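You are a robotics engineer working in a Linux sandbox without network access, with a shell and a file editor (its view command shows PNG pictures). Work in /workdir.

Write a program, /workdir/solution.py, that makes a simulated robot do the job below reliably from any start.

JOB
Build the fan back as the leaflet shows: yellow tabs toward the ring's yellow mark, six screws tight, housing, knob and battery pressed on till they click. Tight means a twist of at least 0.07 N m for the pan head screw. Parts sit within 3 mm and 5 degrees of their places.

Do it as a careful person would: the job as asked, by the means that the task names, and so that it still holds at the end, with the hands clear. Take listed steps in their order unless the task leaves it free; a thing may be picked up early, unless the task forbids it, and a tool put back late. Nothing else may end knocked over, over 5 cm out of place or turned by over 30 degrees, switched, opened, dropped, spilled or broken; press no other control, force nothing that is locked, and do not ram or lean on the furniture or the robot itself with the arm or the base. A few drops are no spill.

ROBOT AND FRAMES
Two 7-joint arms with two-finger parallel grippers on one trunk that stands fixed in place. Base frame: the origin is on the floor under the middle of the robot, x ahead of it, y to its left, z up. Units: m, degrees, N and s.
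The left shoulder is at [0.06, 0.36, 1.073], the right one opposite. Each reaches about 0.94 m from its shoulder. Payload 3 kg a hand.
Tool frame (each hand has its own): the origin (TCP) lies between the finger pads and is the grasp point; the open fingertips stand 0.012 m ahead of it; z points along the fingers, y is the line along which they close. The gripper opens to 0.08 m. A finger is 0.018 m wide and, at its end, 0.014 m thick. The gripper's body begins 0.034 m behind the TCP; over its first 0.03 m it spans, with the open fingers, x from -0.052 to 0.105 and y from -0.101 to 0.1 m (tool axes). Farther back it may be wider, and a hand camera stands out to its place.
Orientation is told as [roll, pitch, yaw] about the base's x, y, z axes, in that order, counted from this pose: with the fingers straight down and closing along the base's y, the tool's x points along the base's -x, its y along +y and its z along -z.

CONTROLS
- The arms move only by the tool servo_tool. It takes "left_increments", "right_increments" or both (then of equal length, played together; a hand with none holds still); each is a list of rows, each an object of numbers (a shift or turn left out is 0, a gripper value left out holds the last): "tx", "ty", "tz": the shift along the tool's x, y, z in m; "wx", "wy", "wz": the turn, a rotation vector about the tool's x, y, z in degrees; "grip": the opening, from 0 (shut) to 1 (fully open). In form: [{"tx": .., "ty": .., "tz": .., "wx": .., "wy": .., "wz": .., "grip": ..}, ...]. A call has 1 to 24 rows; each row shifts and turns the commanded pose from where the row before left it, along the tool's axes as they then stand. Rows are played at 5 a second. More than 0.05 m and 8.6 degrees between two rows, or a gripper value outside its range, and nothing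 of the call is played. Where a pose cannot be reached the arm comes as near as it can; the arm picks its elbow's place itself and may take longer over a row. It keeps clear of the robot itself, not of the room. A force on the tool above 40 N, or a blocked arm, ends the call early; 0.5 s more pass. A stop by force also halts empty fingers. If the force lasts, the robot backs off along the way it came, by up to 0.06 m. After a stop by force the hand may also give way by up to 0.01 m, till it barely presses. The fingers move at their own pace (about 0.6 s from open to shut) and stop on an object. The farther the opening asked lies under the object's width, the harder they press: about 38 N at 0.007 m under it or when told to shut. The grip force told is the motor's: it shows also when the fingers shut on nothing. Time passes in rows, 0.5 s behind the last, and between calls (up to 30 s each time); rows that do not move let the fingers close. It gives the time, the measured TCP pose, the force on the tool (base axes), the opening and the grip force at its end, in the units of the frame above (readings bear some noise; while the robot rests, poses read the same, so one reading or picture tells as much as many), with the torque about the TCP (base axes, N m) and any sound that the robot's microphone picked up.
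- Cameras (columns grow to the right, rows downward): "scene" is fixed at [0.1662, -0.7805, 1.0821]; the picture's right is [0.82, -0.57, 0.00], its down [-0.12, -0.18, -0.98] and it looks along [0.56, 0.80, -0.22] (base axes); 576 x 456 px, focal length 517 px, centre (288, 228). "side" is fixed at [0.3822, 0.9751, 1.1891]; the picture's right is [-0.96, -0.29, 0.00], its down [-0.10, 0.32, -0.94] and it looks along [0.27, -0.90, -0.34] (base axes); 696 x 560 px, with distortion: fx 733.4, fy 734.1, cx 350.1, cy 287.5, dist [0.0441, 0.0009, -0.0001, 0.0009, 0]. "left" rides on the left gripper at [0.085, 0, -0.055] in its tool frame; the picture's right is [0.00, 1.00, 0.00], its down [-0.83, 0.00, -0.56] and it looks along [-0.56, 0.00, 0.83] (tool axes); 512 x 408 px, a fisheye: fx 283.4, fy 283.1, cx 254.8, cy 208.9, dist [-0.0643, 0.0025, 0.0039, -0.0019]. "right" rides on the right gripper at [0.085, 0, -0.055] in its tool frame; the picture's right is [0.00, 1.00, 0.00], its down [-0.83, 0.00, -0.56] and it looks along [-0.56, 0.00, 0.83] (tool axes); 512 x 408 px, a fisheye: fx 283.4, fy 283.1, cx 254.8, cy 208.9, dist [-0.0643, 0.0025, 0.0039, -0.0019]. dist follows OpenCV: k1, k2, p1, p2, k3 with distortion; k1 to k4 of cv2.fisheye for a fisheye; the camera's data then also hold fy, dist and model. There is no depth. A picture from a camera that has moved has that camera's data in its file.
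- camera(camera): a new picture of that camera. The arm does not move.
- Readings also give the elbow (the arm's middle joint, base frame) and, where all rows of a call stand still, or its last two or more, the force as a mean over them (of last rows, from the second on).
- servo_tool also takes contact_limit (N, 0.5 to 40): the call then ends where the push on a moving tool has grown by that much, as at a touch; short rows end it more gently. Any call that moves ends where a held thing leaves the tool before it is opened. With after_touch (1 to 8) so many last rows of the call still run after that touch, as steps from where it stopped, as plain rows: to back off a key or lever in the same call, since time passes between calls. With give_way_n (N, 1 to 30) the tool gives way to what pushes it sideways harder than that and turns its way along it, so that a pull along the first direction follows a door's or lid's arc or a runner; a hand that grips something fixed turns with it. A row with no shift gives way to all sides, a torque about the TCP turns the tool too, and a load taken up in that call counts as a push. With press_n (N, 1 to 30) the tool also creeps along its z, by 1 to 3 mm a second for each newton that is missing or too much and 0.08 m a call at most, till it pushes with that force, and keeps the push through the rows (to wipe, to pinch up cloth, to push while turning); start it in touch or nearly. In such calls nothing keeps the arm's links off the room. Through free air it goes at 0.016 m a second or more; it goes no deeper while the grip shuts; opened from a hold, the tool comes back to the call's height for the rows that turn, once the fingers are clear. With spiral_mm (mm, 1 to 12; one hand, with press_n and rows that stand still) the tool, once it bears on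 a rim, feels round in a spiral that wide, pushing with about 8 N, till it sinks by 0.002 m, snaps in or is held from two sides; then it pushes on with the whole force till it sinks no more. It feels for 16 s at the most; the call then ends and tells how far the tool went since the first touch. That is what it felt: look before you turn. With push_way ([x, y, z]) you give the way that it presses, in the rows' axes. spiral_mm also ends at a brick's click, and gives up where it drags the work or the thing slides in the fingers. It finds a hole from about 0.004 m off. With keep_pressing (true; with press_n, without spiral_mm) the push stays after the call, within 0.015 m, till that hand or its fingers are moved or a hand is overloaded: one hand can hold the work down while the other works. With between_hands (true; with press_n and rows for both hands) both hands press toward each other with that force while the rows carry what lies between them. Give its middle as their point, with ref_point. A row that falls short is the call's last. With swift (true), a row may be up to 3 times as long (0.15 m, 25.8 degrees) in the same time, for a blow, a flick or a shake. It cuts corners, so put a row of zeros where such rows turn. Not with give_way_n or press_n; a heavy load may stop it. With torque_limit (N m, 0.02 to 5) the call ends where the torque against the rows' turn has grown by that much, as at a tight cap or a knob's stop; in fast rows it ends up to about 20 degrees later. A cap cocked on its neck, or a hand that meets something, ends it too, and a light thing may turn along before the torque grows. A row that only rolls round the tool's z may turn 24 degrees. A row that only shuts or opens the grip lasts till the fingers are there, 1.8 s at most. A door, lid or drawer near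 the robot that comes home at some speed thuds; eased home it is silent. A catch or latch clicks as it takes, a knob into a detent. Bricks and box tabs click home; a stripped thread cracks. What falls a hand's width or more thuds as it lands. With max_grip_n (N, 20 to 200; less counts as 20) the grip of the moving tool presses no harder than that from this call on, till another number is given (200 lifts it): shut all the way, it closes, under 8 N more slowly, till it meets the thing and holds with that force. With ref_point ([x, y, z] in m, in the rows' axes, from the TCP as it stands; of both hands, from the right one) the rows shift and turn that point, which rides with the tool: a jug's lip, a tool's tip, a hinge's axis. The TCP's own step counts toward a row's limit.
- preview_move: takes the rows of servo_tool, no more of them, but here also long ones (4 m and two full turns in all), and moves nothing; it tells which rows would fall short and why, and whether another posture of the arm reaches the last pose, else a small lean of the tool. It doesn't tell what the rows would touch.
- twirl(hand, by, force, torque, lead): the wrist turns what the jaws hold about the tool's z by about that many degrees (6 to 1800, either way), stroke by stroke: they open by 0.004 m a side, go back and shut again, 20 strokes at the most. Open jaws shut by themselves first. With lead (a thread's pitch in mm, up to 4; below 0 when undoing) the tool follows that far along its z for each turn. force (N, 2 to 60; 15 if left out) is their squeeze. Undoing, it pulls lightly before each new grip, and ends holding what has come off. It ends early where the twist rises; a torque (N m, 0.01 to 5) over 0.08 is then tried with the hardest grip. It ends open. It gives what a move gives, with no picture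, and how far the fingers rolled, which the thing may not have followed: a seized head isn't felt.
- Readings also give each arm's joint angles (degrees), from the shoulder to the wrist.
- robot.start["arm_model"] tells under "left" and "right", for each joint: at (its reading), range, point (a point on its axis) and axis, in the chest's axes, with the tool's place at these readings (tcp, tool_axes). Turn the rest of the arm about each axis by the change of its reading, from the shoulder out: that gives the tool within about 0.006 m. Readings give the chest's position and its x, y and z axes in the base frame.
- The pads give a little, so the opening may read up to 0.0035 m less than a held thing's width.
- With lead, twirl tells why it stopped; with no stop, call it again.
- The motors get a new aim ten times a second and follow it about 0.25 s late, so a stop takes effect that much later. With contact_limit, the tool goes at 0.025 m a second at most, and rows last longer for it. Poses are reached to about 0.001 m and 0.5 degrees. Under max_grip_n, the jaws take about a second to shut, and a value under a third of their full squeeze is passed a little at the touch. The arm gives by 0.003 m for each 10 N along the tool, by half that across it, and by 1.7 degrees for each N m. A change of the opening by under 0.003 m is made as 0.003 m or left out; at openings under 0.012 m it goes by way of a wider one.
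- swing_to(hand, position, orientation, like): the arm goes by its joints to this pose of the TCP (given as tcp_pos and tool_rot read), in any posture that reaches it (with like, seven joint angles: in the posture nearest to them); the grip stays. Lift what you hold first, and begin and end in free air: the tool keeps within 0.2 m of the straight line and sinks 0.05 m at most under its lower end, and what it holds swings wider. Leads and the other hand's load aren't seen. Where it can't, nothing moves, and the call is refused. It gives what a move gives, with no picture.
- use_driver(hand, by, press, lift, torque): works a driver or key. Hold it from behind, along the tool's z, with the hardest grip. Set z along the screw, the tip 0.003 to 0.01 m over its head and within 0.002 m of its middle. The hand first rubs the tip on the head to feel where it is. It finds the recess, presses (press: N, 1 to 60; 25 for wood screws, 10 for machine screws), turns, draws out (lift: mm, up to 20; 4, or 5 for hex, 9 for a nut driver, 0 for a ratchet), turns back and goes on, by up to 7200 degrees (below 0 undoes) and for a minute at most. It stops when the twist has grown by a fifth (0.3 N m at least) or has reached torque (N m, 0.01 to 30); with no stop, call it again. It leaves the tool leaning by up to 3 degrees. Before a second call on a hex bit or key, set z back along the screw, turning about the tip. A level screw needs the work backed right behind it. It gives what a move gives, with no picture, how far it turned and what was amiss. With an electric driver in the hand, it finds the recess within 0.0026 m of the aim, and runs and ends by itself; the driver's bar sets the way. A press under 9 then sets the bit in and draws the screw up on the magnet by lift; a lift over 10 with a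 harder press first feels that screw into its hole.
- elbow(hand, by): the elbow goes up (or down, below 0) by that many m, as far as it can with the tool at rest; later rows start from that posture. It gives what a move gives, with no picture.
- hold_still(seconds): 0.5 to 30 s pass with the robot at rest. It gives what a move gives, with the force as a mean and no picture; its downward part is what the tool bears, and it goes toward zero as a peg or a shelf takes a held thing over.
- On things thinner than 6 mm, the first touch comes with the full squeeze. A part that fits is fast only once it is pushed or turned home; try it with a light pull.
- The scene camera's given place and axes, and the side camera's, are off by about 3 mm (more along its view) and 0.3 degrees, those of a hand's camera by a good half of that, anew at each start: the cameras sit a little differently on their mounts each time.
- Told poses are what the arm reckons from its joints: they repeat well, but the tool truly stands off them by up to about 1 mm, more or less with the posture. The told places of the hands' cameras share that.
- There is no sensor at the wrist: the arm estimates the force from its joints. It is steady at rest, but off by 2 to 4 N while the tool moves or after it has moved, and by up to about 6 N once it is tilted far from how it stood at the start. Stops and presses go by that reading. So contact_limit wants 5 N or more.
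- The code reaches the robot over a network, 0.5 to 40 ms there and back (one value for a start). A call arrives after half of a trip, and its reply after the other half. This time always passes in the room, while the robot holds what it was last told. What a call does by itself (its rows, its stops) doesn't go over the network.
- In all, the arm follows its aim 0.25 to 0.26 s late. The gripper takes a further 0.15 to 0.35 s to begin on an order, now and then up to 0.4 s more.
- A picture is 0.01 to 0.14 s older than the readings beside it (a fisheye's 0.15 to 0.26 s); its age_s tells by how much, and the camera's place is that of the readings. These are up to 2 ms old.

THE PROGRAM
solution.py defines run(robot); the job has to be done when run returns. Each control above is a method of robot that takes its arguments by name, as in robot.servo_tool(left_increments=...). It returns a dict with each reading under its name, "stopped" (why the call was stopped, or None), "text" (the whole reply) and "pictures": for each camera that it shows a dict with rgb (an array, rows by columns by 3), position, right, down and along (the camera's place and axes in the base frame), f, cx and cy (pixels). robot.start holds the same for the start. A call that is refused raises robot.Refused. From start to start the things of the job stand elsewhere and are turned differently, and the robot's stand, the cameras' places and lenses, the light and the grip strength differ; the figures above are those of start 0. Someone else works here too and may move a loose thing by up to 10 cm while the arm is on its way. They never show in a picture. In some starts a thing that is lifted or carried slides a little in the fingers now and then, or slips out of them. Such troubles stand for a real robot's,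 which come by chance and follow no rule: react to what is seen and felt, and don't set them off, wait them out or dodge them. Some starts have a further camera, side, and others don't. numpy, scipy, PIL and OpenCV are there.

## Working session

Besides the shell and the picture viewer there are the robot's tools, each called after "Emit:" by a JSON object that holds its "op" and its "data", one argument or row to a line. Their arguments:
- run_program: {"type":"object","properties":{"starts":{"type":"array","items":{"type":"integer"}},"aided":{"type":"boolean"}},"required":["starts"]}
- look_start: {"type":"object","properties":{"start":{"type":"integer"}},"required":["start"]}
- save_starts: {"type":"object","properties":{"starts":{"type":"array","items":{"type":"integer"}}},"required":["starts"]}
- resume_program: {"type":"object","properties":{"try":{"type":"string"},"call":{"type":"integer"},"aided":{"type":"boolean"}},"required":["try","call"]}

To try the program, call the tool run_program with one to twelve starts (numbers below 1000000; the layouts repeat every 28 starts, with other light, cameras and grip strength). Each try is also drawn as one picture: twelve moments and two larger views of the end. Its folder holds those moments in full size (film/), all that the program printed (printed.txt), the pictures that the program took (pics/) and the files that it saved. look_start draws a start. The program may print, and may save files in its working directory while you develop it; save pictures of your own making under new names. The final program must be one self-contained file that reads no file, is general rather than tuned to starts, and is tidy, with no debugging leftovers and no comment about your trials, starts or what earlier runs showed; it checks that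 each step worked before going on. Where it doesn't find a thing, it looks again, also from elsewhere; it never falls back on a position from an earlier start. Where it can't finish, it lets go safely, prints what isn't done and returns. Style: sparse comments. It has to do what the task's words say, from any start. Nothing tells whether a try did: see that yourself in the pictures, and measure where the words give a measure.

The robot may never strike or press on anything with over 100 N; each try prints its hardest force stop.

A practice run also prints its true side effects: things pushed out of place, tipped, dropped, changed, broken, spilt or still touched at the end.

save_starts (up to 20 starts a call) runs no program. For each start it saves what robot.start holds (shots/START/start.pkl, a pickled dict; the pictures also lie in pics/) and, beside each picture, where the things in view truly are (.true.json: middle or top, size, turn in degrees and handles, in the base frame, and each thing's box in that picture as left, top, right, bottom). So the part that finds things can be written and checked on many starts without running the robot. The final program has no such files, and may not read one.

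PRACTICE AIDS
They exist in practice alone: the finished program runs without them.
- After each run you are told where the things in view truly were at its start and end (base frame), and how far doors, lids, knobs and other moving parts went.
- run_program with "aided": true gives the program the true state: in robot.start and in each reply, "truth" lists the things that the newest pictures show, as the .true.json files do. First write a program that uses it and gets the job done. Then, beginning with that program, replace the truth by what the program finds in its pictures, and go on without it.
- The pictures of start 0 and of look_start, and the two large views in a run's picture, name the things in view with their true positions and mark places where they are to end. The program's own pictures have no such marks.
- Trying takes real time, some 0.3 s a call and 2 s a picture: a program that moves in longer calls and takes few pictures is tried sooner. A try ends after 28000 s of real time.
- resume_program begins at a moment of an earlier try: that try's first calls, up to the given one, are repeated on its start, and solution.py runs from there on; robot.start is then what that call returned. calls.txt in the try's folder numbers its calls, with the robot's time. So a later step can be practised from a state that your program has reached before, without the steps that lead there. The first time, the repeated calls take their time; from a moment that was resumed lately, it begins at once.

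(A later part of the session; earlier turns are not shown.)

Emit:
{"op": "run_program", "data": {
  "starts": [240,241,243,238,233,247,230,244,232,239,236,245],
  "aided": true
}}

```text
start 240: the program ran to its end; ended at 1616 s after 1180 calls; force stops 0; side effects: none; picture: runs/049_start240/film.png
truly, at the start (base frame, m): domed wire guard middle [0.742, 0.452, 0.787], turned -91.0 degrees; short carry handle middle [0.928, -0.113, 0.773], turned 83.0 degrees; pan head screw middle [0.539, -0.278, 0.754], turned 52.0 degrees; pan head screw middle [0.527, -0.181, 0.754], turned -68.0 degrees; pan head screw middle [0.52, -0.32, 0.753], turned -143.0 degrees; pan head screw middle [0.701, -0.211, 0.754], turned 36.0 degrees; pan head screw middle [0.739, -0.121, 0.754], turned 30.0 degrees; pan head screw middle [0.618, -0.242, 0.753], turned -139.0 degrees; control housing middle [0.67, -0.37, 0.766], turned -7.0 degrees; ribbed speed knob middle [0.771, -0.069, 0.758], turned -85.0 degrees; small battery middle [0.578, -0.102, 0.772], turned -137.0 degrees; rim ring middle [0.705, 0.1, 0.778], turned -90.0 degrees; cross screwdriver middle [0.83, -0.316, 0.851], turned -90.0 degrees; electric cross screwdriver middle [0.829, -0.233, 0.909], turned -90.0 degrees; leaflet middle [1.035, 0.164, 0.883], turned -82.0 degrees; way bar (green end pushed in: it drives in; red: o middle [0.824, -0.233, 0.858], slid to 0.005 (shut -0.005, open 0.005)
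truly, at the end (base frame, m): domed wire guard middle [0.708, 0.1, 0.822], turned -90.0 degrees; short carry handle middle [0.708, 0.181, 0.878], turned -90.0 degrees; pan head screw middle [0.799, 0.008, 0.788], turned -140.0 degrees; pan head screw middle [0.615, 0.008, 0.788], turned 170.0 degrees; pan head screw middle [0.799, 0.191, 0.788], turned -143.0 degrees; pan head screw middle [0.754, 0.17, 0.853], turned 77.0 degrees; pan head screw middle [0.662, 0.17, 0.853], turned 33.0 degrees; control housing middle [0.708, 0.087, 0.86], turned -90.0 degrees; ribbed speed knob middle [0.708, 0.124, 0.876], turned -77.0 degrees; small battery middle [0.707, 0.066, 0.889], turned -90.0 degrees
truly, parts that move: way bar (green end pushed in: it drives in; red: o slides from -5 (shut) to 5 (open) mm: 5 at the start, 5 to 5 on the way, 5 at the end; electric cross screwdriver shaft turns from 0 (shut) to 360 (open) degrees: -0 at the start, -15314.3 to -0 on the way, -15314.3 at the end

start 241: the program ran to its end; ended at 1407 s after 1059 calls; force stops 0; side effects: none; picture: runs/049_start241/film.png
truly, at the start (base frame, m): domed wire guard middle [0.524, 0.419, 0.787], turned 9.0 degrees; short carry handle middle [0.63, -0.156, 0.773], turned -131.0 degrees; pan head screw middle [0.601, -0.239, 0.754], turned 30.0 degrees; pan head screw middle [0.488, -0.253, 0.754], turned -35.0 degrees; pan head screw middle [0.461, -0.345, 0.754], turned -92.0 degrees; pan head screw middle [0.728, -0.139, 0.754], turned -19.0 degrees; pan head screw middle [0.398, -0.287, 0.753], turned -108.0 degrees; control housing middle [0.566, -0.35, 0.766], turned -106.0 degrees; ribbed speed knob middle [0.373, -0.328, 0.758], turned 162.0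 degrees; small battery middle [0.439, -0.162, 0.772], turned 81.0 degrees; electric cross screwdriver middle [0.679, -0.283, 0.909], turned -90.0 degrees; cross screwdriver middle [0.68, -0.366, 0.851], turned -90.0 degrees; way bar (green end pushed in: it drives in; red: o middle [0.674, -0.283, 0.858], slid to 0.005 (shut -0.005, open 0.005); electric cross screwdriver shaft middle [0.68, -0.283, 0.805], turned to -0.0 degrees (shut 0.0, open 360.0); rim ring middle [0.555, 0.05, 0.778], turned -90.0 degrees
truly, at the end (base frame, m): domed wire guard middle [0.557, 0.05, 0.822], turned -90.0 degrees; short carry handle middle [0.558, 0.131, 0.878], turned -90.0 degrees; pan head screw middle [0.465, 0.142, 0.788], turned 144.0 degrees; pan head screw middle [0.465, -0.042, 0.788], turned -65.0 degrees; pan head screw middle [0.603, 0.12, 0.853], turned 3.0 degrees; pan head screw middle [0.511, 0.12, 0.853], turned 4.0 degrees; pan head screw middle [0.649, -0.043, 0.788], turned -14.0 degrees; control housing middle [0.557, 0.037, 0.86], turned -89.0 degrees; ribbed speed knob middle [0.557, 0.074, 0.876], turned 56.0 degrees; small battery middle [0.558, 0.016, 0.889], turned -89.0 degrees
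truly, parts that move: way bar (green end pushed in: it drives in; red: o slides from -5 (shut) to 5 (open) mm: 5 at the start, 5 to 5 on the way, 5 at the end; electric cross screwdriver shaft turns from 0 (shut) to 360 (open) degrees: -0 at the start, -15145.8 to -0 on the way, -15145.8 at the end

start 243: the program ran to its end; ended at 2340 s after 1659 calls; force stops 0; side effects: none; picture: runs/049_start243/film.png
truly, at the start (base frame, m): domed wire guard middle [0.694, 0.422, 0.787], turned -127.0 degrees; short carry handle middle [0.791, -0.124, 0.773], turned -90.0 degrees; pan head screw middle [0.771, -0.072, 0.754], turned -125.0 degrees; pan head screw middle [0.585, -0.272, 0.754], turned -163.0 degrees; pan head screw middle [0.617, -0.177, 0.754], turned -84.0 degrees; pan head screw middle [0.766, -0.177, 0.754], turned -73.0 degrees; pan head screw middle [0.869, -0.08, 0.754], turned 125.0 degrees; control housing middle [0.719, -0.263, 0.766], turned -84.0 degrees; ribbed speed knob middle [0.529, -0.226, 0.758], turned -112.0 degrees; small battery middle [0.598, -0.342, 0.772], turned -92.0 degrees; electric cross screwdriver middle [0.829, -0.233, 0.909], turned -90.0 degrees; rim ring middle [0.705, 0.1, 0.778], turned -90.0 degrees; way bar (green end pushed in: it drives in; red: o middle [0.824, -0.233, 0.858], slid to 0.005 (shut -0.005, open 0.005); cross screwdriver middle [0.83, -0.316, 0.851], turned -90.0 degrees; electric cross screwdriver shaft middle [0.83, -0.233, 0.805], turned to -0.0 degrees (shut 0.0, open 360.0)
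truly, at the end (base frame, m): domed wire guard middle [0.707, 0.099, 0.822], turned -90.0 degrees; short carry handle middle [0.708, 0.179, 0.878], turned -90.0 degrees; pan head screw middle [0.615, 0.191, 0.788], turned -35.0 degrees; pan head screw middle [0.799, 0.191, 0.788], turned 7.0 degrees; control housing middle [0.707, 0.086, 0.86], turned -89.0 degrees; ribbed speed knob middle [0.707, 0.123, 0.876], turned 162.0 degrees; small battery middle [0.708, 0.065, 0.889], turned -89.0 degrees
truly, parts that move: way bar (green end pushed in: it drives in; red: o slides from -5 (shut) to 5 (open) mm: 5 at the start, 5 to 5 on the way, 5 at the end; electric cross screwdriver shaft turns from 0 (shut) to 360 (open) degrees: -0 at the start, -15111.6 to -0 on the way, -15111.5 at the end
stand_screw_ahead: the grasp on the screw failed
stand_screw_ahead: stopped in row 11 (right hand): the held thing left the tool; the commanded pose is now the measured one
stand_screw_ahead: stopped (right hand): the held thing left the tool; the commanded pose is now the measured one
mount: stopped (right hand): the held thing left the tool; the commanded pose is now the measured one
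mount: stopped in row 4 (right hand): the held thing left the tool; the commanded pose is now the measured one

start 238: the program ran to its end; ended at 1535 s after 1179 calls; force stops 0; side effects: none; picture: runs/049_start238/film.png
truly, at the start (base frame, m): domed wire guard middle [0.577, 0.42, 0.787], turned -63.0 degrees; short carry handle middle [0.661, -0.182, 0.773], turned -90.0 degrees; pan head screw middle [0.587, -0.124, 0.753], turned -90.0 degrees; pan head screw middle [0.478, -0.25, 0.754], turned -74.0 degrees; pan head screw middle [0.49, -0.334, 0.754], turned 119.0 degrees; pan head screw middle [0.681, -0.131, 0.754], turned -102.0 degrees; pan head screw middle [0.383, -0.126, 0.754], turned 175.0 degrees; pan head screw middle [0.398, -0.174, 0.754], turned -139.0 degrees; control housing middle [0.576, -0.352, 0.766], turned 93.0 degrees; ribbed speed knob middle [0.596, -0.236, 0.758], turned -60.0 degrees; small battery middle [0.408, -0.265, 0.772], turned -163.0 degrees; electric cross screwdriver middle [0.679, -0.283, 0.909], turned -90.0 degrees; cross screwdriver middle [0.68, -0.366, 0.851], turned -90.0 degrees; way bar (green end pushed in: it drives in; red: o middle [0.674, -0.283, 0.858], slid to 0.005 (shut -0.005, open 0.005); electric cross screwdriver shaft middle [0.68, -0.283, 0.805], turned to -0.0 degrees (shut 0.0, open 360.0); rim ring middle [0.555, 0.05, 0.778], turned -90.0 degrees
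truly, at the end (base frame, m): domed wire guard middle [0.557, 0.049, 0.822], turned -90.0 degrees; short carry handle middle [0.558, 0.13, 0.878], turned -90.0 degrees; pan head screw middle [0.649, -0.043, 0.788], turned 9.0 degrees; pan head screw middle [0.649, 0.141, 0.788], turned 158.0 degrees; pan head screw middle [0.603, 0.119, 0.853], turned 50.0 degrees; pan head screw middle [0.465, 0.141, 0.788], turned 118.0 degrees; pan head screw middle [0.465, -0.043, 0.788], turned -124.0 degrees; pan head screw middle [0.511, 0.119, 0.853], turned -68.0 degrees; control housing middle [0.557, 0.036, 0.86], turned -89.0 degrees; ribbed speed knob middle [0.557, 0.073, 0.876], turned -152.0 degrees; small battery middle [0.557, 0.015, 0.889], turned -89.0 degrees
truly, parts that move: way bar (green end pushed in: it drives in; red: o slides from -5 (shut) to 5 (open) mm: 5 at the start, 5 to 5 on the way, 5 at the end; electric cross screwdriver shaft turns from 0 (shut) to 360 (open) degrees: -0 at the start, -15100.4 to -0 on the way, -15100.4 at the end
stand_screw_ahead: the grasp on the screw failed

start 233: the program ran to its end; ended at 2627 s after 1890 calls; force stops 0; side effects: none; picture: runs/049_start233/film.png
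truly, at the start (base frame, m): domed wire guard middle [0.701, 0.322, 0.787], turned -114.0 degrees; short carry handle middle [0.901, -0.204, 0.773], turned -93.0 degrees; pan head screw middle [0.874, -0.155, 0.754], turned -16.0 degrees; pan head screw middle [0.804, -0.23, 0.754], turned 95.0 degrees; pan head screw middle [0.598, -0.163, 0.753], turned -111.0 degrees; pan head screw middle [0.889, -0.107, 0.754], turned -173.0 degrees; pan head screw middle [0.806, -0.193, 0.754], turned -143.0 degrees; pan head screw middle [0.565, -0.201, 0.754], turned 66.0 degrees; control housing middle [0.693, -0.424, 0.766], turned 99.0 degrees; ribbed speed knob middle [0.549, -0.273, 0.758], turned 90.0 degrees; small battery middle [0.583, -0.434, 0.772], turned -109.0 degrees; electric cross screwdriver middle [0.829, -0.333, 0.909], turned -90.0 degrees; way bar (green end pushed in: it drives in; red: o middle [0.824, -0.333, 0.858], slid to 0.005 (shut -0.005, open 0.005); cross screwdriver middle [0.83, -0.416, 0.851], turned -90.0 degrees; electric cross screwdriver shaft middle [0.83, -0.333, 0.805], turned to -0.0 degrees (shut 0.0, open 360.0); rim ring middle [0.705, 0.0, 0.778], turned -90.0 degrees
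truly, at the end (base frame, m): domed wire guard middle [0.706, -0.001, 0.822], turned -90.0 degrees; short carry handle middle [0.707, 0.08, 0.878], turned -90.0 degrees; pan head screw middle [0.752, 0.069, 0.853], turned -13.0 degrees; pan head screw middle [0.798, -0.093, 0.788], turned -21.0 degrees; pan head screw middle [0.66, 0.069, 0.853], turned -94.0 degrees; pan head screw middle [0.798, 0.091, 0.788], turned -80.0 degrees; pan head screw middle [0.614, 0.091, 0.788], turned -116.0 degrees; pan head screw middle [0.614, -0.093, 0.788], turned -83.0 degrees; control housing middle [0.706, -0.014, 0.86], turned -90.0 degrees; ribbed speed knob middle [0.706, 0.023, 0.876], turned 169.0 degrees; small battery middle [0.706, -0.035, 0.889], turned -90.0 degrees
truly, parts that move: way bar (green end pushed in: it drives in; red: o slides from -5 (shut) to 5 (open) mm: 5 at the start, 5 to 5 on the way, 5 at the end; electric cross screwdriver shaft turns from 0 (shut) to 360 (open) degrees: -0 at the start, -15185.5 to -0 on the way, -15185.5 at the end
tighten: the bit did not find the recess
tighten: the bit did not find the recess
tighten: there is no screw in the hole

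start 247: the program ran to its end; ended at 2663 s after 1950 calls; force stops 1, the hardest at 40 N; side effects: none; picture: runs/049_start247/film.png
truly, at the start (base frame, m): domed wire guard middle [0.64, 0.508, 0.787], turned 26.0 degrees; short carry handle middle [0.677, -0.093, 0.773], turned -89.0 degrees; pan head screw middle [0.771, -0.122, 0.754], turned -17.0 degrees; pan head screw middle [0.559, -0.27, 0.754], turned -143.0 degrees; pan head screw middle [0.573, -0.305, 0.753], turned -107.0 degrees; pan head screw middle [0.727, -0.147, 0.754], turned 77.0 degrees; pan head screw middle [0.468, -0.114, 0.754], turned -116.0 degrees; pan head screw middle [0.496, -0.188, 0.753], turned -180.0 degrees; control housing middle [0.653, -0.373, 0.766], turned 75.0 degrees; ribbed speed knob middle [0.447, -0.233, 0.758], turned 52.0 degrees; small battery middle [0.636, -0.227, 0.772], turned -163.0 degrees; electric cross screwdriver middle [0.729, -0.233, 0.909], turned -90.0 degrees; rim ring middle [0.605, 0.1, 0.778], turned -90.0 degrees; cross screwdriver middle [0.73, -0.316, 0.851], turned -90.0 degrees; way bar (green end pushed in: it drives in; red: o middle [0.724, -0.233, 0.858], slid to 0.005 (shut -0.005, open 0.005); electric cross screwdriver shaft middle [0.73, -0.233, 0.805], turned to -0.0 degrees (shut 0.0, open 360.0)
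truly, at the end (base frame, m): domed wire guard middle [0.603, 0.101, 0.822], turned -90.0 degrees; short carry handle middle [0.605, 0.181, 0.878], turned -90.0 degrees; pan head screw middle [0.557, 0.171, 0.853], turned 131.0 degrees; pan head screw middle [0.511, 0.192, 0.788], turned -113.0 degrees; pan head screw middle [0.649, 0.171, 0.853], turned -22.0 degrees; pan head screw middle [0.695, 0.008, 0.788], turned 26.0 degrees; pan head screw middle [0.511, 0.009, 0.788], turned 67.0 degrees; control housing middle [0.603, 0.088, 0.86], turned -90.0 degrees; ribbed speed knob middle [0.603, 0.125, 0.876], turned -42.0 degrees; small battery middle [0.603, 0.067, 0.889], turned -90.0 degrees
truly, parts that move: way bar (green end pushed in: it drives in; red: o slides from -5 (shut) to 5 (open) mm: 5 at the start, 5 to 5 on the way, 5 at the end; electric cross screwdriver shaft turns from 0 (shut) to 360 (open) degrees: -0 at the start, -15102 to -0 on the way, -15102 at the end
stand_screw_ahead: the grasp on the screw failed
stand_screw_ahead: stopped in row 19 (right hand): the held thing left the tool; the commanded pose is now the measured one
stand_screw_ahead: stopped (left hand): the held thing left the tool; the commanded pose is now the measured one
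stand_screw_ahead: the screw is not where it should be
stand_screw_ahead: stopped in row 19 (right hand): the held thing left the tool; the commanded pose is now the measured one
stand_screw_ahead: the screw is stuck
seat_screw: the screw is not where it should be
seat_screw: stopped in row 1 (right hand): the force on the tool passed its limit at 40 N (the readings are from after the stop); the commanded pose is now the measured one
mount: stopped in row 3 (right hand): the held thing left the tool; the commanded pose is now the measured one
mount: stopped (right hand): the held thing left the tool; the commanded pose is now the measured one

start 230: the program ran to its end; ended at 1850 s after 1333 calls; force stops 0; side effects: none; picture: runs/049_start230/film.png
truly, at the start (base frame, m): domed wire guard middle [0.712, 0.454, 0.787], turned 65.0 degrees; short carry handle middle [0.788, -0.102, 0.773], turned -100.0 degrees; pan head screw middle [0.708, -0.372, 0.754], turned 128.0 degrees; pan head screw middle [0.577, -0.132, 0.754], turned -41.0 degrees; pan head screw middle [0.587, -0.247, 0.754], turned -123.0 degrees; pan head screw middle [0.757, -0.158, 0.754], turned 57.0 degrees; pan head screw middle [0.526, -0.021, 0.754], turned -65.0 degrees; pan head screw middle [0.66, -0.266, 0.754], turned -55.0 degrees; control housing middle [0.73, -0.268, 0.766], turned -90.0 degrees; ribbed speed knob middle [0.783, -0.248, 0.758], turned 83.0 degrees; small battery middle [0.59, -0.333, 0.772], turned -110.0 degrees; rim ring middle [0.705, 0.1, 0.778], turned -90.0 degrees; cross screwdriver middle [0.83, -0.316, 0.851], turned -90.0 degrees; electric cross screwdriver middle [0.829, -0.233, 0.909], turned -90.0 degrees; way bar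 (green end pushed in: it drives in; red: o middle [0.824, -0.233, 0.858], slid to 0.005 (shut -0.005, open 0.005); electric cross screwdriver shaft middle [0.83, -0.233, 0.805], turned to -0.0 degrees (shut 0.0, open 360.0)
truly, at the end (base frame, m): domed wire guard middle [0.707, 0.099, 0.822], turned -90.0 degrees; short carry handle middle [0.708, 0.18, 0.878], turned -90.0 degrees; pan head screw middle [0.615, 0.007, 0.788], turned 17.0 degrees; pan head screw middle [0.615, 0.191, 0.788], turned -152.0 degrees; pan head screw middle [0.799, 0.191, 0.788], turned 124.0 degrees; pan head screw middle [0.753, 0.169, 0.853], turned 150.0 degrees; pan head screw middle [0.799, 0.007, 0.788], turned -141.0 degrees; pan head screw middle [0.661, 0.169, 0.853], turned 100.0 degrees; control housing middle [0.707, 0.086, 0.86], turned -90.0 degrees; ribbed speed knob middle [0.707, 0.123, 0.876], turned -173.0 degrees; small battery middle [0.707, 0.065, 0.889], turned -90.0 degrees
truly, parts that move: way bar (green end pushed in: it drives in; red: o slides from -5 (shut) to 5 (open) mm: 5 at the start, 5 to 5 on the way, 5 at the end; electric cross screwdriver shaft turns from 0 (shut) to 360 (open) degrees: -0 at the start, -15234.7 to -0 on the way, -15234.7 at the end
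stand_screw_ahead: stopped (right hand): the held thing left the tool; the commanded pose is now the measured one
stand_screw_ahead: the screw is not where it should be
stand_screw_ahead: the screw is not where it should be
stand_screw_ahead: stopped (right hand): the held thing left the tool; the commanded pose is now the measured one

start 244: the program ran to its end; ended at 1840 s after 1265 calls; force stops 0; side effects: none; picture: runs/049_start244/film.png
truly, at the start (base frame, m): domed wire guard middle [0.656, 0.285, 0.787], turned -129.0 degrees; short carry handle middle [0.737, -0.293, 0.773], turned -86.0 degrees; pan head screw middle [0.472, -0.428, 0.754], turned 122.0 degrees; pan head screw middle [0.804, -0.244, 0.754], turned 179.0 degrees; pan head screw middle [0.481, -0.254, 0.753], turned -63.0 degrees; pan head screw middle [0.498, -0.289, 0.754], turned 61.0 degrees; pan head screw middle [0.46, -0.197, 0.753], turned 123.0 degrees; pan head screw middle [0.829, -0.298, 0.754], turned 168.0 degrees; control housing middle [0.646, -0.512, 0.766], turned 63.0 degrees; ribbed speed knob middle [0.554, -0.271, 0.758], turned 95.0 degrees; small battery middle [0.541, -0.403, 0.772], turned 131.0 degrees; rim ring middle [0.655, -0.05, 0.778], turned -90.0 degrees; cross screwdriver middle [0.78, -0.466, 0.851], turned -90.0 degrees; electric cross screwdriver middle [0.779, -0.383, 0.909], turned -90.0 degrees; way bar (green end pushed in: it drives in; red: o middle [0.774, -0.383, 0.858], slid to 0.005 (shut -0.005, open 0.005); electric cross screwdriver shaft middle [0.78, -0.383, 0.805], turned to -0.0 degrees (shut 0.0, open 360.0)
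truly, at the end (base frame, m): domed wire guard middle [0.657, -0.05, 0.822], turned -90.0 degrees; short carry handle middle [0.658, 0.03, 0.878], turned -90.0 degrees; pan head screw middle [0.749, -0.142, 0.788], turned -119.0 degrees; pan head screw middle [0.749, 0.042, 0.788], turned 125.0 degrees; pan head screw middle [0.611, 0.02, 0.853], turned -103.0 degrees; pan head screw middle [0.565, -0.142, 0.788], turned -57.0 degrees; pan head screw middle [0.565, 0.042, 0.788], turned 157.0 degrees; pan head screw middle [0.703, 0.02, 0.853], turned 39.0 degrees; control housing middle [0.657, -0.063, 0.86], turned -90.0 degrees; ribbed speed knob middle [0.657, -0.026, 0.876], turned 165.0 degrees; small battery middle [0.657, -0.084, 0.889], turned -90.0 degrees
truly, parts that move: way bar (green end pushed in: it drives in; red: o slides from -5 (shut) to 5 (open) mm: 5 at the start, 5 to 5 on the way, 5 at the end; electric cross screwdriver shaft turns from 0 (shut) to 360 (open) degrees: -0 at the start, -15094.2 to -0 on the way, -15094.2 at the end
stand_screw_ahead: the screw is not where it should be

start 232: the program ran to its end; ended at 1606 s after 1163 calls; force stops 0; side effects: none; picture: runs/049_start232/film.png
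truly, at the start (base frame, m): domed wire guard middle [0.468, 0.426, 0.787], turned 30.0 degrees; short carry handle middle [0.537, -0.15, 0.773], turned -95.0 degrees; pan head screw middle [0.335, -0.185, 0.754], turned 144.0 degrees; pan head screw middle [0.33, -0.309, 0.754], turned 111.0 degrees; pan head screw middle [0.355, -0.242, 0.754], turned -63.0 degrees; pan head screw middle [0.305, -0.347, 0.754], turned -70.0 degrees; pan head screw middle [0.639, -0.206, 0.754], turned -153.0 degrees; pan head screw middle [0.305, -0.418, 0.754], turned 75.0 degrees; control housing middle [0.474, -0.326, 0.766], turned -83.0 degrees; ribbed speed knob middle [0.273, -0.146, 0.758], turned 27.0 degrees; small battery middle [0.389, -0.326, 0.772], turned -90.0 degrees; rim ring middle [0.455, 0.05, 0.778], turned -90.0 degrees; electric cross screwdriver middle [0.579, -0.283, 0.909], turned -90.0 degrees; cross screwdriver middle [0.58, -0.366, 0.851], turned -90.0 degrees; way bar (green end pushed in: it drives in; red: o middle [0.574, -0.283, 0.858], slid to 0.005 (shut -0.005, open 0.005); electric cross screwdriver shaft middle [0.58, -0.283, 0.805], turned to -0.0 degrees (shut 0.0, open 360.0)
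truly, at the end (base frame, m): domed wire guard middle [0.457, 0.05, 0.822], turned -90.0 degrees; short carry handle middle [0.458, 0.131, 0.878], turned -90.0 degrees; pan head screw middle [0.548, -0.042, 0.788], turned 170.0 degrees; pan head screw middle [0.548, 0.142, 0.788], turned 26.0 degrees; pan head screw middle [0.365, 0.142, 0.788], turned -157.0 degrees; pan head screw middle [0.503, 0.12, 0.853], turned -165.0 degrees; pan head screw middle [0.364, -0.041, 0.788], turned 180.0 degrees; pan head screw middle [0.411, 0.12, 0.853], turned 47.0 degrees; control housing middle [0.456, 0.037, 0.86], turned -90.0 degrees; ribbed speed knob middle [0.457, 0.074, 0.876], turned -57.0 degrees; small battery middle [0.456, 0.016, 0.889], turned -91.0 degrees; cross screwdriver middle [0.58, -0.366, 0.851], turned -90.0 degrees
truly, parts that move: way bar (green end pushed in: it drives in; red: o slides from -5 (shut) to 5 (open) mm: 5 at the start, 5 to 5 on the way, 5 at the end; electric cross screwdriver shaft turns from 0 (shut) to 360 (open) degrees: -0 at the start, -15162.5 to -0 on the way, -15162.5 at the end
stand_screw_ahead: the hand met something on its way down
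stand_screw_ahead: stopped in row 3 (right hand): the held thing left the tool; the commanded pose is now the measured one

start 239: the program ran to its end; ended at 1922 s after 1425 calls; force stops 0; side effects: none; picture: runs/049_start239/film.png
truly, at the start (base frame, m): domed wire guard middle [0.602, 0.585, 0.787], turned 15.0 degrees; short carry handle middle [0.654, -0.014, 0.773], turned 163.0 degrees; pan head screw middle [0.613, -0.306, 0.754], turned -154.0 degrees; pan head screw middle [0.794, 0.032, 0.754], turned 163.0 degrees; pan head screw middle [0.439, -0.227, 0.754], turned -53.0 degrees; pan head screw middle [0.518, -0.207, 0.754], turned -20.0 degrees; pan head screw middle [0.722, 0.008, 0.754], turned -18.0 degrees; pan head screw middle [0.594, -0.274, 0.754], turned 34.0 degrees; control housing middle [0.608, -0.179, 0.766], turned -89.0 degrees; ribbed speed knob middle [0.505, 0.01, 0.758], turned 78.0 degrees; small battery middle [0.483, -0.09, 0.772], turned -46.0 degrees; rim ring middle [0.605, 0.2, 0.778], turned -90.0 degrees; electric cross screwdriver middle [0.729, -0.133, 0.909], turned -90.0 degrees; cross screwdriver middle [0.73, -0.216, 0.851], turned -90.0 degrees; way bar (green end pushed in: it drives in; red: o middle [0.724, -0.133, 0.858], slid to 0.005 (shut -0.005, open 0.005); electric cross screwdriver shaft middle [0.73, -0.133, 0.805], turned to -0.0 degrees (shut 0.0, open 360.0)
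truly, at the end (base frame, m): domed wire guard middle [0.603, 0.2, 0.822], turned -90.0 degrees; short carry handle middle [0.603, 0.281, 0.878], turned -90.0 degrees; pan head screw middle [0.649, 0.27, 0.853], turned 3.0 degrees; pan head screw middle [0.511, 0.109, 0.788], turned 65.0 degrees; pan head screw middle [0.695, 0.293, 0.788], turned 169.0 degrees; pan head screw middle [0.695, 0.109, 0.788], turned -163.0 degrees; pan head screw middle [0.511, 0.292, 0.788], turned 24.0 degrees; pan head screw middle [0.557, 0.27, 0.853], turned -42.0 degrees; control housing middle [0.603, 0.187, 0.86], turned -90.0 degrees; ribbed speed knob middle [0.603, 0.224, 0.876], turned 113.0 degrees; small battery middle [0.603, 0.166, 0.889], turned -90.0 degrees
truly, parts that move: way bar (green end pushed in: it drives in; red: o slides from -5 (shut) to 5 (open) mm: 5 at the start, 5 to 5 on the way, 5 at the end; electric cross screwdriver shaft turns from 0 (shut) to 360 (open) degrees: -0 at the start, -15057.4 to -0 on the way, -15057.4 at the end
stand_screw_ahead: the grasp on the screw failed
stand_screw_ahead: stopped (right hand): the held thing left the tool; the commanded pose is now the measured one
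stand_screw_ahead: stopped (right hand): the held thing left the tool; the commanded pose is now the measured one
seat_screw: stopped in row 5 (left hand): the held thing left the tool; the commanded pose is now the measured one
seat_screw: stopped in row 8 (left hand): the held thing left the tool; the commanded pose is now the measured one
mount: stopped (left hand): the held thing left the tool; the commanded pose is now the measured one

start 236: the program ran to its end; ended at 1783 s after 1205 calls; force stops 0; side effects: none; picture: runs/049_start236/film.png
truly, at the start (base frame, m): domed wire guard middle [0.794, 0.41, 0.787], turned 3.0 degrees; short carry handle middle [0.633, -0.418, 0.773], turned 139.0 degrees; pan head screw middle [0.565, -0.161, 0.754], turned 175.0 degrees; pan head screw middle [0.896, -0.177, 0.754], turned 57.0 degrees; pan head screw middle [0.615, -0.155, 0.754], turned -38.0 degrees; pan head screw middle [0.742, -0.315, 0.754], turned 123.0 degrees; control housing middle [0.775, -0.435, 0.766], turned 98.0 degrees; ribbed speed knob middle [0.66, -0.159, 0.758], turned 125.0 degrees; small battery middle [0.617, -0.27, 0.772], turned -115.0 degrees; electric cross screwdriver middle [0.879, -0.283, 0.909], turned -90.0 degrees; cross screwdriver middle [0.88, -0.366, 0.851], turned -90.0 degrees; way bar (green end pushed in: it drives in; red: o middle [0.874, -0.283, 0.858], slid to 0.005 (shut -0.005, open 0.005); rim ring middle [0.755, 0.05, 0.778], turned -90.0 degrees; electric cross screwdriver shaft middle [0.88, -0.283, 0.805], turned to -0.0 degrees (shut 0.0, open 360.0)
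truly, at the end (base frame, m): domed wire guard middle [0.757, 0.05, 0.822], turned -90.0 degrees; short carry handle middle [0.758, 0.131, 0.878], turned -90.0 degrees; pan head screw middle [0.803, 0.12, 0.853], turned -160.0 degrees; pan head screw middle [0.849, 0.141, 0.788], turned 173.0 degrees; pan head screw middle [0.711, 0.12, 0.853], turned 43.0 degrees; pan head screw middle [0.849, -0.043, 0.788], turned 17.0 degrees; pan head screw middle [0.665, -0.042, 0.788], turned -94.0 degrees; control housing middle [0.757, 0.037, 0.86], turned -89.0 degrees; ribbed speed knob middle [0.757, 0.074, 0.876], turned 171.0 degrees; small battery middle [0.758, 0.016, 0.889], turned -89.0 degrees
truly, parts that move: way bar (green end pushed in: it drives in; red: o slides from -5 (shut) to 5 (open) mm: 5 at the start, 5 to 5 on the way, 5 at the end; electric cross screwdriver shaft turns from 0 (shut) to 360 (open) degrees: -0 at the start, -15210.8 to -0 on the way, -15210.8 at the end

start 245: the program ran to its end; ended at 2212 s after 1466 calls; force stops 0; side effects: none; picture: runs/049_start245/film.png
truly, at the start (base frame, m): domed wire guard middle [0.644, 0.405, 0.787], turned 2.0 degrees; short carry handle middle [0.685, -0.124, 0.773], turned -84.0 degrees; pan head screw middle [0.485, -0.121, 0.754], turned -177.0 degrees; pan head screw middle [0.436, -0.244, 0.754], turned 49.0 degrees; pan head screw middle [0.662, -0.173, 0.754], turned -20.0 degrees; pan head screw middle [0.507, -0.16, 0.754], turned -160.0 degrees; pan head screw middle [0.455, -0.063, 0.759], turned -144.0 degrees; pan head screw middle [0.769, -0.142, 0.754], turned -138.0 degrees; control housing middle [0.626, -0.308, 0.766], turned -104.0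 degrees; ribbed speed knob middle [0.505, -0.203, 0.758], turned -30.0 degrees; small battery middle [0.502, -0.327, 0.772], turned 70.0 degrees; electric cross screwdriver middle [0.729, -0.233, 0.909], turned -90.0 degrees; cross screwdriver middle [0.73, -0.316, 0.851], turned -90.0 degrees; way bar (green end pushed in: it drives in; red: o middle [0.724, -0.233, 0.858], slid to 0.005 (shut -0.005, open 0.005); rim ring middle [0.605, 0.1, 0.778], turned -90.0 degrees; electric cross screwdriver shaft middle [0.73, -0.233, 0.805], turned to -0.0 degrees (shut 0.0, open 360.0)
truly, at the end (base frame, m): domed wire guard middle [0.608, 0.1, 0.822], turned -90.0 degrees; short carry handle middle [0.609, 0.181, 0.878], turned -90.0 degrees; pan head screw middle [0.699, 0.008, 0.788], turned -113.0 degrees; pan head screw middle [0.562, 0.17, 0.853], turned -32.0 degrees; pan head screw middle [0.515, 0.192, 0.788], turned -113.0 degrees; pan head screw middle [0.699, 0.192, 0.788], turned 77.0 degrees; pan head screw middle [0.515, 0.008, 0.788], turned -103.0 degrees; pan head screw middle [0.654, 0.17, 0.853], turned 16.0 degrees; control housing middle [0.607, 0.087, 0.86], turned -90.0 degrees; ribbed speed knob middle [0.608, 0.124, 0.876], turned 18.0 degrees; small battery middle [0.607, 0.066, 0.889], turned -90.0 degrees
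truly, parts that move: way bar (green end pushed in: it drives in; red: o slides from -5 (shut) to 5 (open) mm: 5 at the start, 5 to 5 on the way, 5 at the end; electric cross screwdriver shaft turns from 0 (shut) to 360 (open) degrees: -0 at the start, -15152.4 to -0 on the way, -15152.4 at the end
stand_screw_ahead: stopped in row 1 (right hand): the held thing left the tool; the commanded pose is now the measured one
stand_screw_ahead: stopped in row 4 (right hand): the held thing left the tool; the commanded pose is now the measured one
seat_screw: stopped in row 6 (right hand): the held thing left the tool; the commanded pose is now the measured one
seat_screw: stopped (right hand): the held thing left the tool; the commanded pose is now the measured one
```

```bash
cd /workdir && cp -r prog keep/prog_049 && cat lg lgs && grep -n "PRINT" runs/049_start233/log.txt runs/049_start247/log.txt runs/049_start243/log.txt | cut -c1-170
```

```text
#!/bin/bash
# lg RUN [fromcall [tocall]]
awk -v a=${2:-0} -v b=${3:-99999} '$1>=a && $1<=b' /workdir/runs/$1/log.txt | grep -v "  find \|  spots\|  screws \|it sank and bears" | sed -E "s/\(the readings are from after the stop\)//; s/; the commanded pose is now the measured one//; s/yaw -?0.0 //; s/tilt 0 ?//; s/\['tiperr//; s/'\]//; s/^([0-9]+) [0-9]+ +/\1 /; s/\.0?([], ])/\1/g; s/, / /g; s/ +/ /g; s/-0([] ])/0\1/g; s/\[ /[/g; s/([[ -])0\./\1./g" | cut -c1-170
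#!/bin/bash
# one line per step
./lg "$@" | awk '{n=$1; $1=""; if ($2=="STEP") printf "\n%s%s", n, $0; else printf " |%s", $0}' | sed 's/ STEP//; s/  */ /g' | cut -c1-${W:-1100}; echo
runs/049_start233/log.txt:379:1225 1735 PRINT tighten: the bit did not find the recess
runs/049_start233/log.txt:419:1370 1919 PRINT tighten: the bit did not find the recess
runs/049_start233/log.txt:442:1468 2045 PRINT tighten: there is no screw in the hole
runs/049_start247/log.txt:20:88 119 PRINT stand_screw_ahead: the grasp on the screw failed
runs/049_start247/log.txt:97:397 556 PRINT stand_screw_ahead: stopped in row 19 (right hand): the held thing left the tool; the commanded pose is now the measured one
runs/049_start247/log.txt:166:663 926 PRINT stand_screw_ahead: stopped (left hand): the held thing left the tool; the commanded pose is now the measured one
runs/049_start247/log.txt:178:713 1004 PRINT stand_screw_ahead: the screw is not where it should be
runs/049_start247/log.txt:200:807 1134 PRINT stand_screw_ahead: stopped in row 19 (right hand): the held thing left the tool; the commanded pose is now the measured one
runs/049_start247/log.txt:216:870 1225 PRINT stand_screw_ahead: the screw is stuck
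runs/049_start247/log.txt:293:1109 1557 PRINT seat_screw: the screw is not where it should be
runs/049_start247/log.txt:422:1495 2044 PRINT seat_screw: stopped in row 1 (right hand): the force on the tool passed its limit at 40 N (the readings are from after the s
runs/049_start247/log.txt:512:1770 2416 PRINT mount: stopped in row 3 (right hand): the held thing left the tool; the commanded pose is now the measured one
runs/049_start247/log.txt:522:1849 2525 PRINT mount: stopped (right hand): the held thing left the tool; the commanded pose is now the measured one
runs/049_start243/log.txt:33:149 198 PRINT stand_screw_ahead: the grasp on the screw failed
runs/049_start243/log.txt:47:213 288 PRINT stand_screw_ahead: stopped in row 11 (right hand): the held thing left the tool; the commanded pose is now the measured one
runs/049_start243/log.txt:121:506 731 PRINT stand_screw_ahead: stopped (right hand): the held thing left the tool; the commanded pose is now the measured one
runs/049_start243/log.txt:437:1444 2007 PRINT mount: stopped (right hand): the held thing left the tool; the commanded pose is now the measured one
runs/049_start243/log.txt:446:1520 2116 PRINT mount: stopped in row 4 (right hand): the held thing left the tool; the commanded pose is now the measured one
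```

```bash
cd /workdir && cat prog/f_job.py | head -300
```

```text
# What each part is mounted on, and its pose in that.
SEATS = {
    'guard': ('ring', pose((0, 0, 0.023))), 'handle': ('guard', pose((-0.08, 0, 0.07))),
    'housing': ('guard', pose((0.014, 0, 0.0585))), 'knob': ('housing', pose((-0.036, 0, 0.024))),
    'battery': ('housing', pose((0.021, 0, 0.024))),
}
# The mouths of the screw holes in the guard's frame.
RING_HOLES = [(x, y, 0.0065) for x, y in product((0.0919, -0.0919), repeat=2)]
HANDLE_HOLES = [(-0.07, y, 0.0723) for y in (-0.045, 0.045)]
STANDING_DEPTH, TIGHT_DEPTH = 0.008, 0.012
# The turns of the fan at which the ring's lugs clear the jig's clamps.
FAN_YAWS = (0, 180, 135, -135, 45, -45)


class Job(Workplace):
    def __init__(self, robot):
        super().__init__(robot)
        self.tight, self.mounted, self.just_seen, self.in_doubt = set(), set(), None, True

    def build(self):
        for _ in BLOCK_HOLES:
            self.attempt(self.stand_screw_ahead)
        self.attempt(self.clear_jig)
        self.attempt(self.mount, 'guard')
        self.fasten(RING_HOLES)
        self.attempt(self.present, HANDLE_HOLES)
        self.attempt(self.mount, 'handle')
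        self.fasten(HANDLE_HOLES)
        self.attempt(self.turn_fan, 0)
        for name in ('housing', 'knob', 'battery'):
            self.attempt(self.mount, name)

    def left_to_do(self):
        names = [name for name in SEATS if name not in self.mounted]
        return names + [f'{6 - len(self.tight)} of the screws'] * (len(self.tight) < 6)

    def attempt(self, step, *arguments):
        """Does a step. After a setback it gets the hand free and looks at everything anew before it tries again."""
        for number in range(8):
            try:
                if self.in_doubt:
                    self.recover()
                    self.take_stock(0.03 * (number > 1))
                    self.in_doubt = False
                note('step', step.__name__, arguments)
                return step(*arguments)
            except Setback as setback:
                print(f'{step.__name__}: {setback}')
                self.in_doubt = True
        raise GiveUp(f'{step.__name__} keeps failing')

    def recover(self):
        """Gets the hand clear and empty."""
        hand, load = self.hand, self.load()
        if load is not None and hand.width < hand.grasp.widths[0]:
            load.put(load.pose)
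            load = None
        if load is None:
            hand.grip(hand.width + 0.01)
        with suppress(Setback):
            hand.lift(0.03)
        if load is not None:
            self.put_away(load)

    def take_stock(self, scatter=0.0):
        """Looks at everything anew. A screw that vanished over a hole is taken to be in it till the driver tells."""
        self.survey(scatter)
        guard, screw = self['guard'], self.handled
        if self.tight and guard.carrier is None:
            self.turn_fan(self.nearest_yaw())
        for hole in set(RING_HOLES + HANDLE_HOLES) - set(self.seated) if len(self.screws) == 5 else ():
            if screw and screw.kind == 'screw' and length((screw.place - apply(guard.pose, hole))[:2]) < 0.025:
                self.screws.append(screw)
                screw.put(guard.pose @ pose(hole - UP * STANDING_DEPTH), guard)

    def withdraw(self):
        """Parks the hands. What cannot be put away is set down on the spot."""
        with suppress(Setback):
            self.recover()
        with suppress(Setback):
            if self.load() is not None:
                self.hand.probe(BENCH + 0.015, 0.005, 9)
                self.let_go(self.load(), self.load().pose)
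        for hand in self.hands.values():
            with suppress(Setback):
                self.park(hand)

    # Taking and leaving things

    def next_move(self, candidates, goals):
        """A thing to move, a plan for it, and whether that plan takes one of the candidates to a goal."""
        ranked = sorted(((thing, self.direct(thing, goals)) for thing in candidates),
                        key=lambda pair: min(pair[1].cost, 9) + apart(pair[0].pose, goals[0]))
        for thing, direct in ranked:
            if direct.cost > 5 and thing.carrier is None and thing.kind != 'driver':
                other, detour = self.shifting(thing, goals)
                if detour.cost + 2.5 < direct.cost:
                    return other, detour, False
            if direct.hand:
                return thing, direct, True
        raise NoGrasp(f'no grasp suits the {candidates[0].kind}')

    def shifting(self, thing, goals, later=()):
        """The thing, or first one that is in its way, and a plan to lay that down elsewhere."""
        room = Thing('room', pose((*thing.place[:2], BENCH)), [lathe([(0, 120), (20, 120)])])
        for other in self.blockers(thing):
            detour = self.detour(other, later=[room, Thing('guard', self.fan_pose(0))])
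            if detour.hand:
                return other, detour
        return thing, self.detour(thing, goals, later)

    def fetch(self, candidates, goals):
        """Takes one of the candidates in a grasp that suits a goal, shifting things on the mat first if need be."""
        for _ in range(12):
            thing, plan, straight = self.next_move(candidates, goals)
            note('plan', thing, plan, straight)
            if self.pick_up(thing, plan):
                if straight:
                    return thing
                self.set_down(thing, plan.goal)
        raise Setback(f'the {candidates[0].kind} never came to lie well')

    def clear_jig(self):
        """Moves away what would be hard to take with the guard on the ring."""
        guard = Thing('guard', self.fan_pose(0))
        for thing in self.loose_parts()[1:] + self.loose_screws():
            for _ in range(8):
                later = self.takings(thing, [*self.all_but(thing), guard])[0].cost
                if later < 2.5 or later <= self.takings(thing, self.all_but(thing))[0].cost + 1.5:
                    break
                other, plan = self.shifting(thing, None, [guard])
                note('plan', other, plan, False)
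                if plan.hand is None:
                    break
                if self.pick_up(other, plan):
                    self.set_down(other, plan.goal)

    def pick_up(self, thing, plan):
        """False if the last look shows that the plan no longer holds."""
        hand, grasp = plan.hand, plan.grasp
        self.use(hand)
        self.handled = thing
        planned, on_floor = thing.pose @ grasp.before, thing in self.loose_screws()
        if thing.kind == 'driver':
            self.update(self['stand'], self.look(apply(thing.pose, (0, 0, 0.22)), planned, 0.06))
            thing.put(levelled(self['stand'].pose @ DRIVER_SEAT, thing.place[2]))
        elif self.just_seen != (thing, self.link.reply['clock']):
            self.confirm(self['guard'] if thing.carrier is self['guard'] else thing, planned)
            self.just_seen = thing, self.link.reply['clock']
        tool = thing.pose @ grasp.before
        if apart(tool, planned) > 0.012 or angle_between(tool, planned) > 20 or np.isinf(
                Relief(self.all_but(thing)).rate(hand, tool[None], grasp.opening)[0]):
            return False
        hand.grip(grasp.opening)
        self.descend(shifted(tool, UP * 0.002 * on_floor))
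        if on_floor:
            hand.probe(tool[2, 3] - 0.0025, 0.001, 5)
            hand.follow(at_height(hand.aim, hand.pose[2, 3] + 0.0002))
        hand.grip(0)
        note('gripped', thing, grasp)
        if not grasp.widths[0] < hand.width < grasp.widths[1]:
            hand.misses.append(tool)
            if thing.kind == 'screw':
                thing.put(thing.pose)
            raise Setback(f'the grasp on the {thing.kind} failed')
        carrier, thing.carrier = thing.carrier, hand
        thing.local, hand.grasp = inverse(grasp.after), grasp
        self.lift_off(thing, 0.075 if thing.kind == 'driver' else 0.02, carrier)
        if thing.attitude == 'handle':
            self.sight_load(hand.picture())
        return True

    def lift_off(self, thing, by, carrier=None):
        hand, height = self.hand, self.hand.aim[2, 3]
        if hand.probe(height + by, 0.005, 20):
            hand.probe(height, 0.005, 35)
            self.let_go(thing, thing.pose, carrier)
            raise Setback(f'the {thing.kind} is stuck')
        self.check_hold()

    def confirm(self, thing, near):
        carrier = thing.carrier
        if not self.observe(thing, near) or thing.carrier is not carrier:
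            if thing.carrier is self['block']:
                self.screws.remove(thing)
            raise Setback(f'the {thing.kind} is not where it should be')

    def check_hold(self):
        if self.hand.width < self.hand.grasp.widths[0]:
            raise Setback(f'the {self.load().kind} slipped out')

    def placing_costs(self, thing, goals):
        return Relief(self.all_but(thing)).rate(self.hand, goals @ inverse(thing.local), release_of(self.hand.grasp))

    def choose(self, thing, goals):
        """The index of the goal that suits the grasp on the thing best."""
        costs = self.placing_costs(thing, goals)
        if np.isinf(costs.min()):
            raise Setback(f'the {thing.kind} cannot be taken to its place')
        return np.argmin(costs + angle_between(goals, thing.pose) / 400)

    def bring(self, thing, goal, gap):
        size = radius_of(thing.solids) / 2
        self.descend(shifted(goal @ inverse(thing.local), UP * gap), apply(thing.local, [(size, 0, 0), (-size, 0, 0)]))
        self.check_hold()
        note('brought', thing, goal)

    def sink(self, thing, goal, beyond=0.002):
        """Lowers a held thing till it touches; tells how far it stays above the goal."""
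        pace = {'screw': 0.0012, 'driver': 0.003}.get(thing.kind, 0.002)
        self.hand.probe((goal @ inverse(thing.local))[2, 3] - beyond, pace)
        note('sunk', thing, goal)
        return (thing.pose - goal)[2, 3]

    def dabs(self, thing, goal, play, lift, tries):
        """Lowers a held thing at spots round the goal, the likeliest first; yields how far it stays above it."""
        spots = plane_points(goal[:3, 3], (7 * play, 7 * play), play / 3, 0)[..., :2].reshape(-1, 2)
        odds = np.exp(-length(spots - goal[:2, 3]) / play)
        self.bring(thing, goal, lift)
        for _ in range(tries):
            height = self.sink(thing, goal, 0.0045)
            odds *= 1 - 0.97 * np.exp(-(length(spots - thing.place[:2]) / (1.3 * play)) ** 4)
            yield height
            above = shifted(self.hand.aim, UP * max(lift - (thing.pose - goal)[2, 3], 0.002))
            self.hand.follow(above, shifted(above, np.append(spots[odds.argmax()] - thing.place[:2], 0)), pace=0.015)
        raise Setback(f'the {thing.kind} does not go into its place')

    def feel_in(self, thing, goal, force, spiral):
        """Pushes a held thing down, feeling round for the way in; tells how far it stays above the goal."""
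        self.hand.press(force, spiral_mm=spiral)
        note('felt', thing, goal)
        return (thing.pose - goal)[2, 3]

    def let_go(self, thing, frame, carrier=None):
        self.check_hold()
        self.hand.grip(release_of(self.hand.grasp))
        thing.put(frame, carrier)
        self.hand.lift(0.045 if thing.kind == 'driver' else 0.025, 0.012)

    def set_down(self, thing, goal):
        self.bring(thing, goal, 0.008)
        if all(self.sink(thing, goal, -0.0008 if thing.kind == 'screw' else 0.006) > 0.012 for _ in range(2)):
            raise Setback(f'the {thing.kind} does not reach the mat')
        self.let_go(thing, goal)
        if thing.kind in PARTS and goal[2, 2] < 0.9999 and not self.examine(thing, apply(goal, middle_of(thing.kind))):
            raise Setback(f'the {thing.kind} is not where it was laid')

    def put_away(self, thing):
        if thing.kind == 'driver':
            return self.return_driver()
        if self['ring'].rides_on(thing):
            return self.lower_fan(self.nearest_yaw())
        hand, relief, tool = self.hand, Relief(self.all_but(thing)), inverse(thing.local)
        if thing.kind == 'screw' or tool[2, 2] > -0.68:
            tool = pinch((0, 0, 0), 0, 20)
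            tool = shifted(tool, -UP * apply(tool @ thing.local, shape_points(thing.kind))[:, 2].min(initial=0))
        for places in self.free_places(thing, relief):
            tools = np.array([levelled(place, BENCH) @ tool for place in places])
            costs = relief.rate(hand, tools, release_of(hand.grasp))
            if costs.min() < 4:
                self.travel(shifted(tools[costs.argmin()], UP * 0.06))
                if hand.probe(tools[0, 2, 3] - 0.004, 0.003, 7) and hand.aim[2, 3] > tools[0, 2, 3] + 0.014:
                    hand.probe(tools[0, 2, 3] - 0.004, 0.003, 9)
                return self.let_go(thing, places[costs.argmin()])
        raise Setback(f'there is no room for the {thing.kind}')

    # Screws

    def stand_screw(self):
        """Stands a loose screw in the block, where it can be taken by its head."""
        block = self['block']
        holes = [hole for hole in np.array(BLOCK_HOLES) / 1000
                 if all(length((screw.local[:3, 3] - hole)[:2]) > 0.01 for screw in self.ready_screws())]
        seats = np.vstack([any_yaw(pose(hole - UP * 0.0035), 20) for hole in holes])
        screw = self.fetch(self.loose_screws(), block.pose @ seats)
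        seat = seats[self.choose(screw, block.pose @ seats)]
        self.update(block, self.look(apply(block.pose, seat[:3, 3]), block.pose @ seat @ inverse(screw.local), 0.13))
        self.insert(screw, block, seat, 0.0035)
        self.confirm(screw, self.hand.aim)

    def stand_screw_ahead(self):
        with suppress(NoGrasp):
            if self.loose_screws():
                self.stand_screw()

    def rake(self, screw):
        """Draws a screw out of a place where the hand cannot take it, with the tip of the driver."""
        driver = self['driver']
        others = [*self.all_but(screw, driver), Thing('driver', driver.pose)]
        for _ in range(12):
            start, way = self.way_out(screw, Relief(others))
            goals = any_yaw(pose(start))
            if driver.carrier is None:
                self.fetch([driver], goals)
            hand, goal = self.hand, goals[self.choose(driver, goals)]
            self.bring(driver, goal, 0.012)
            self.sink(driver, goal, 0.004)
            hand.lift(0.001)
```

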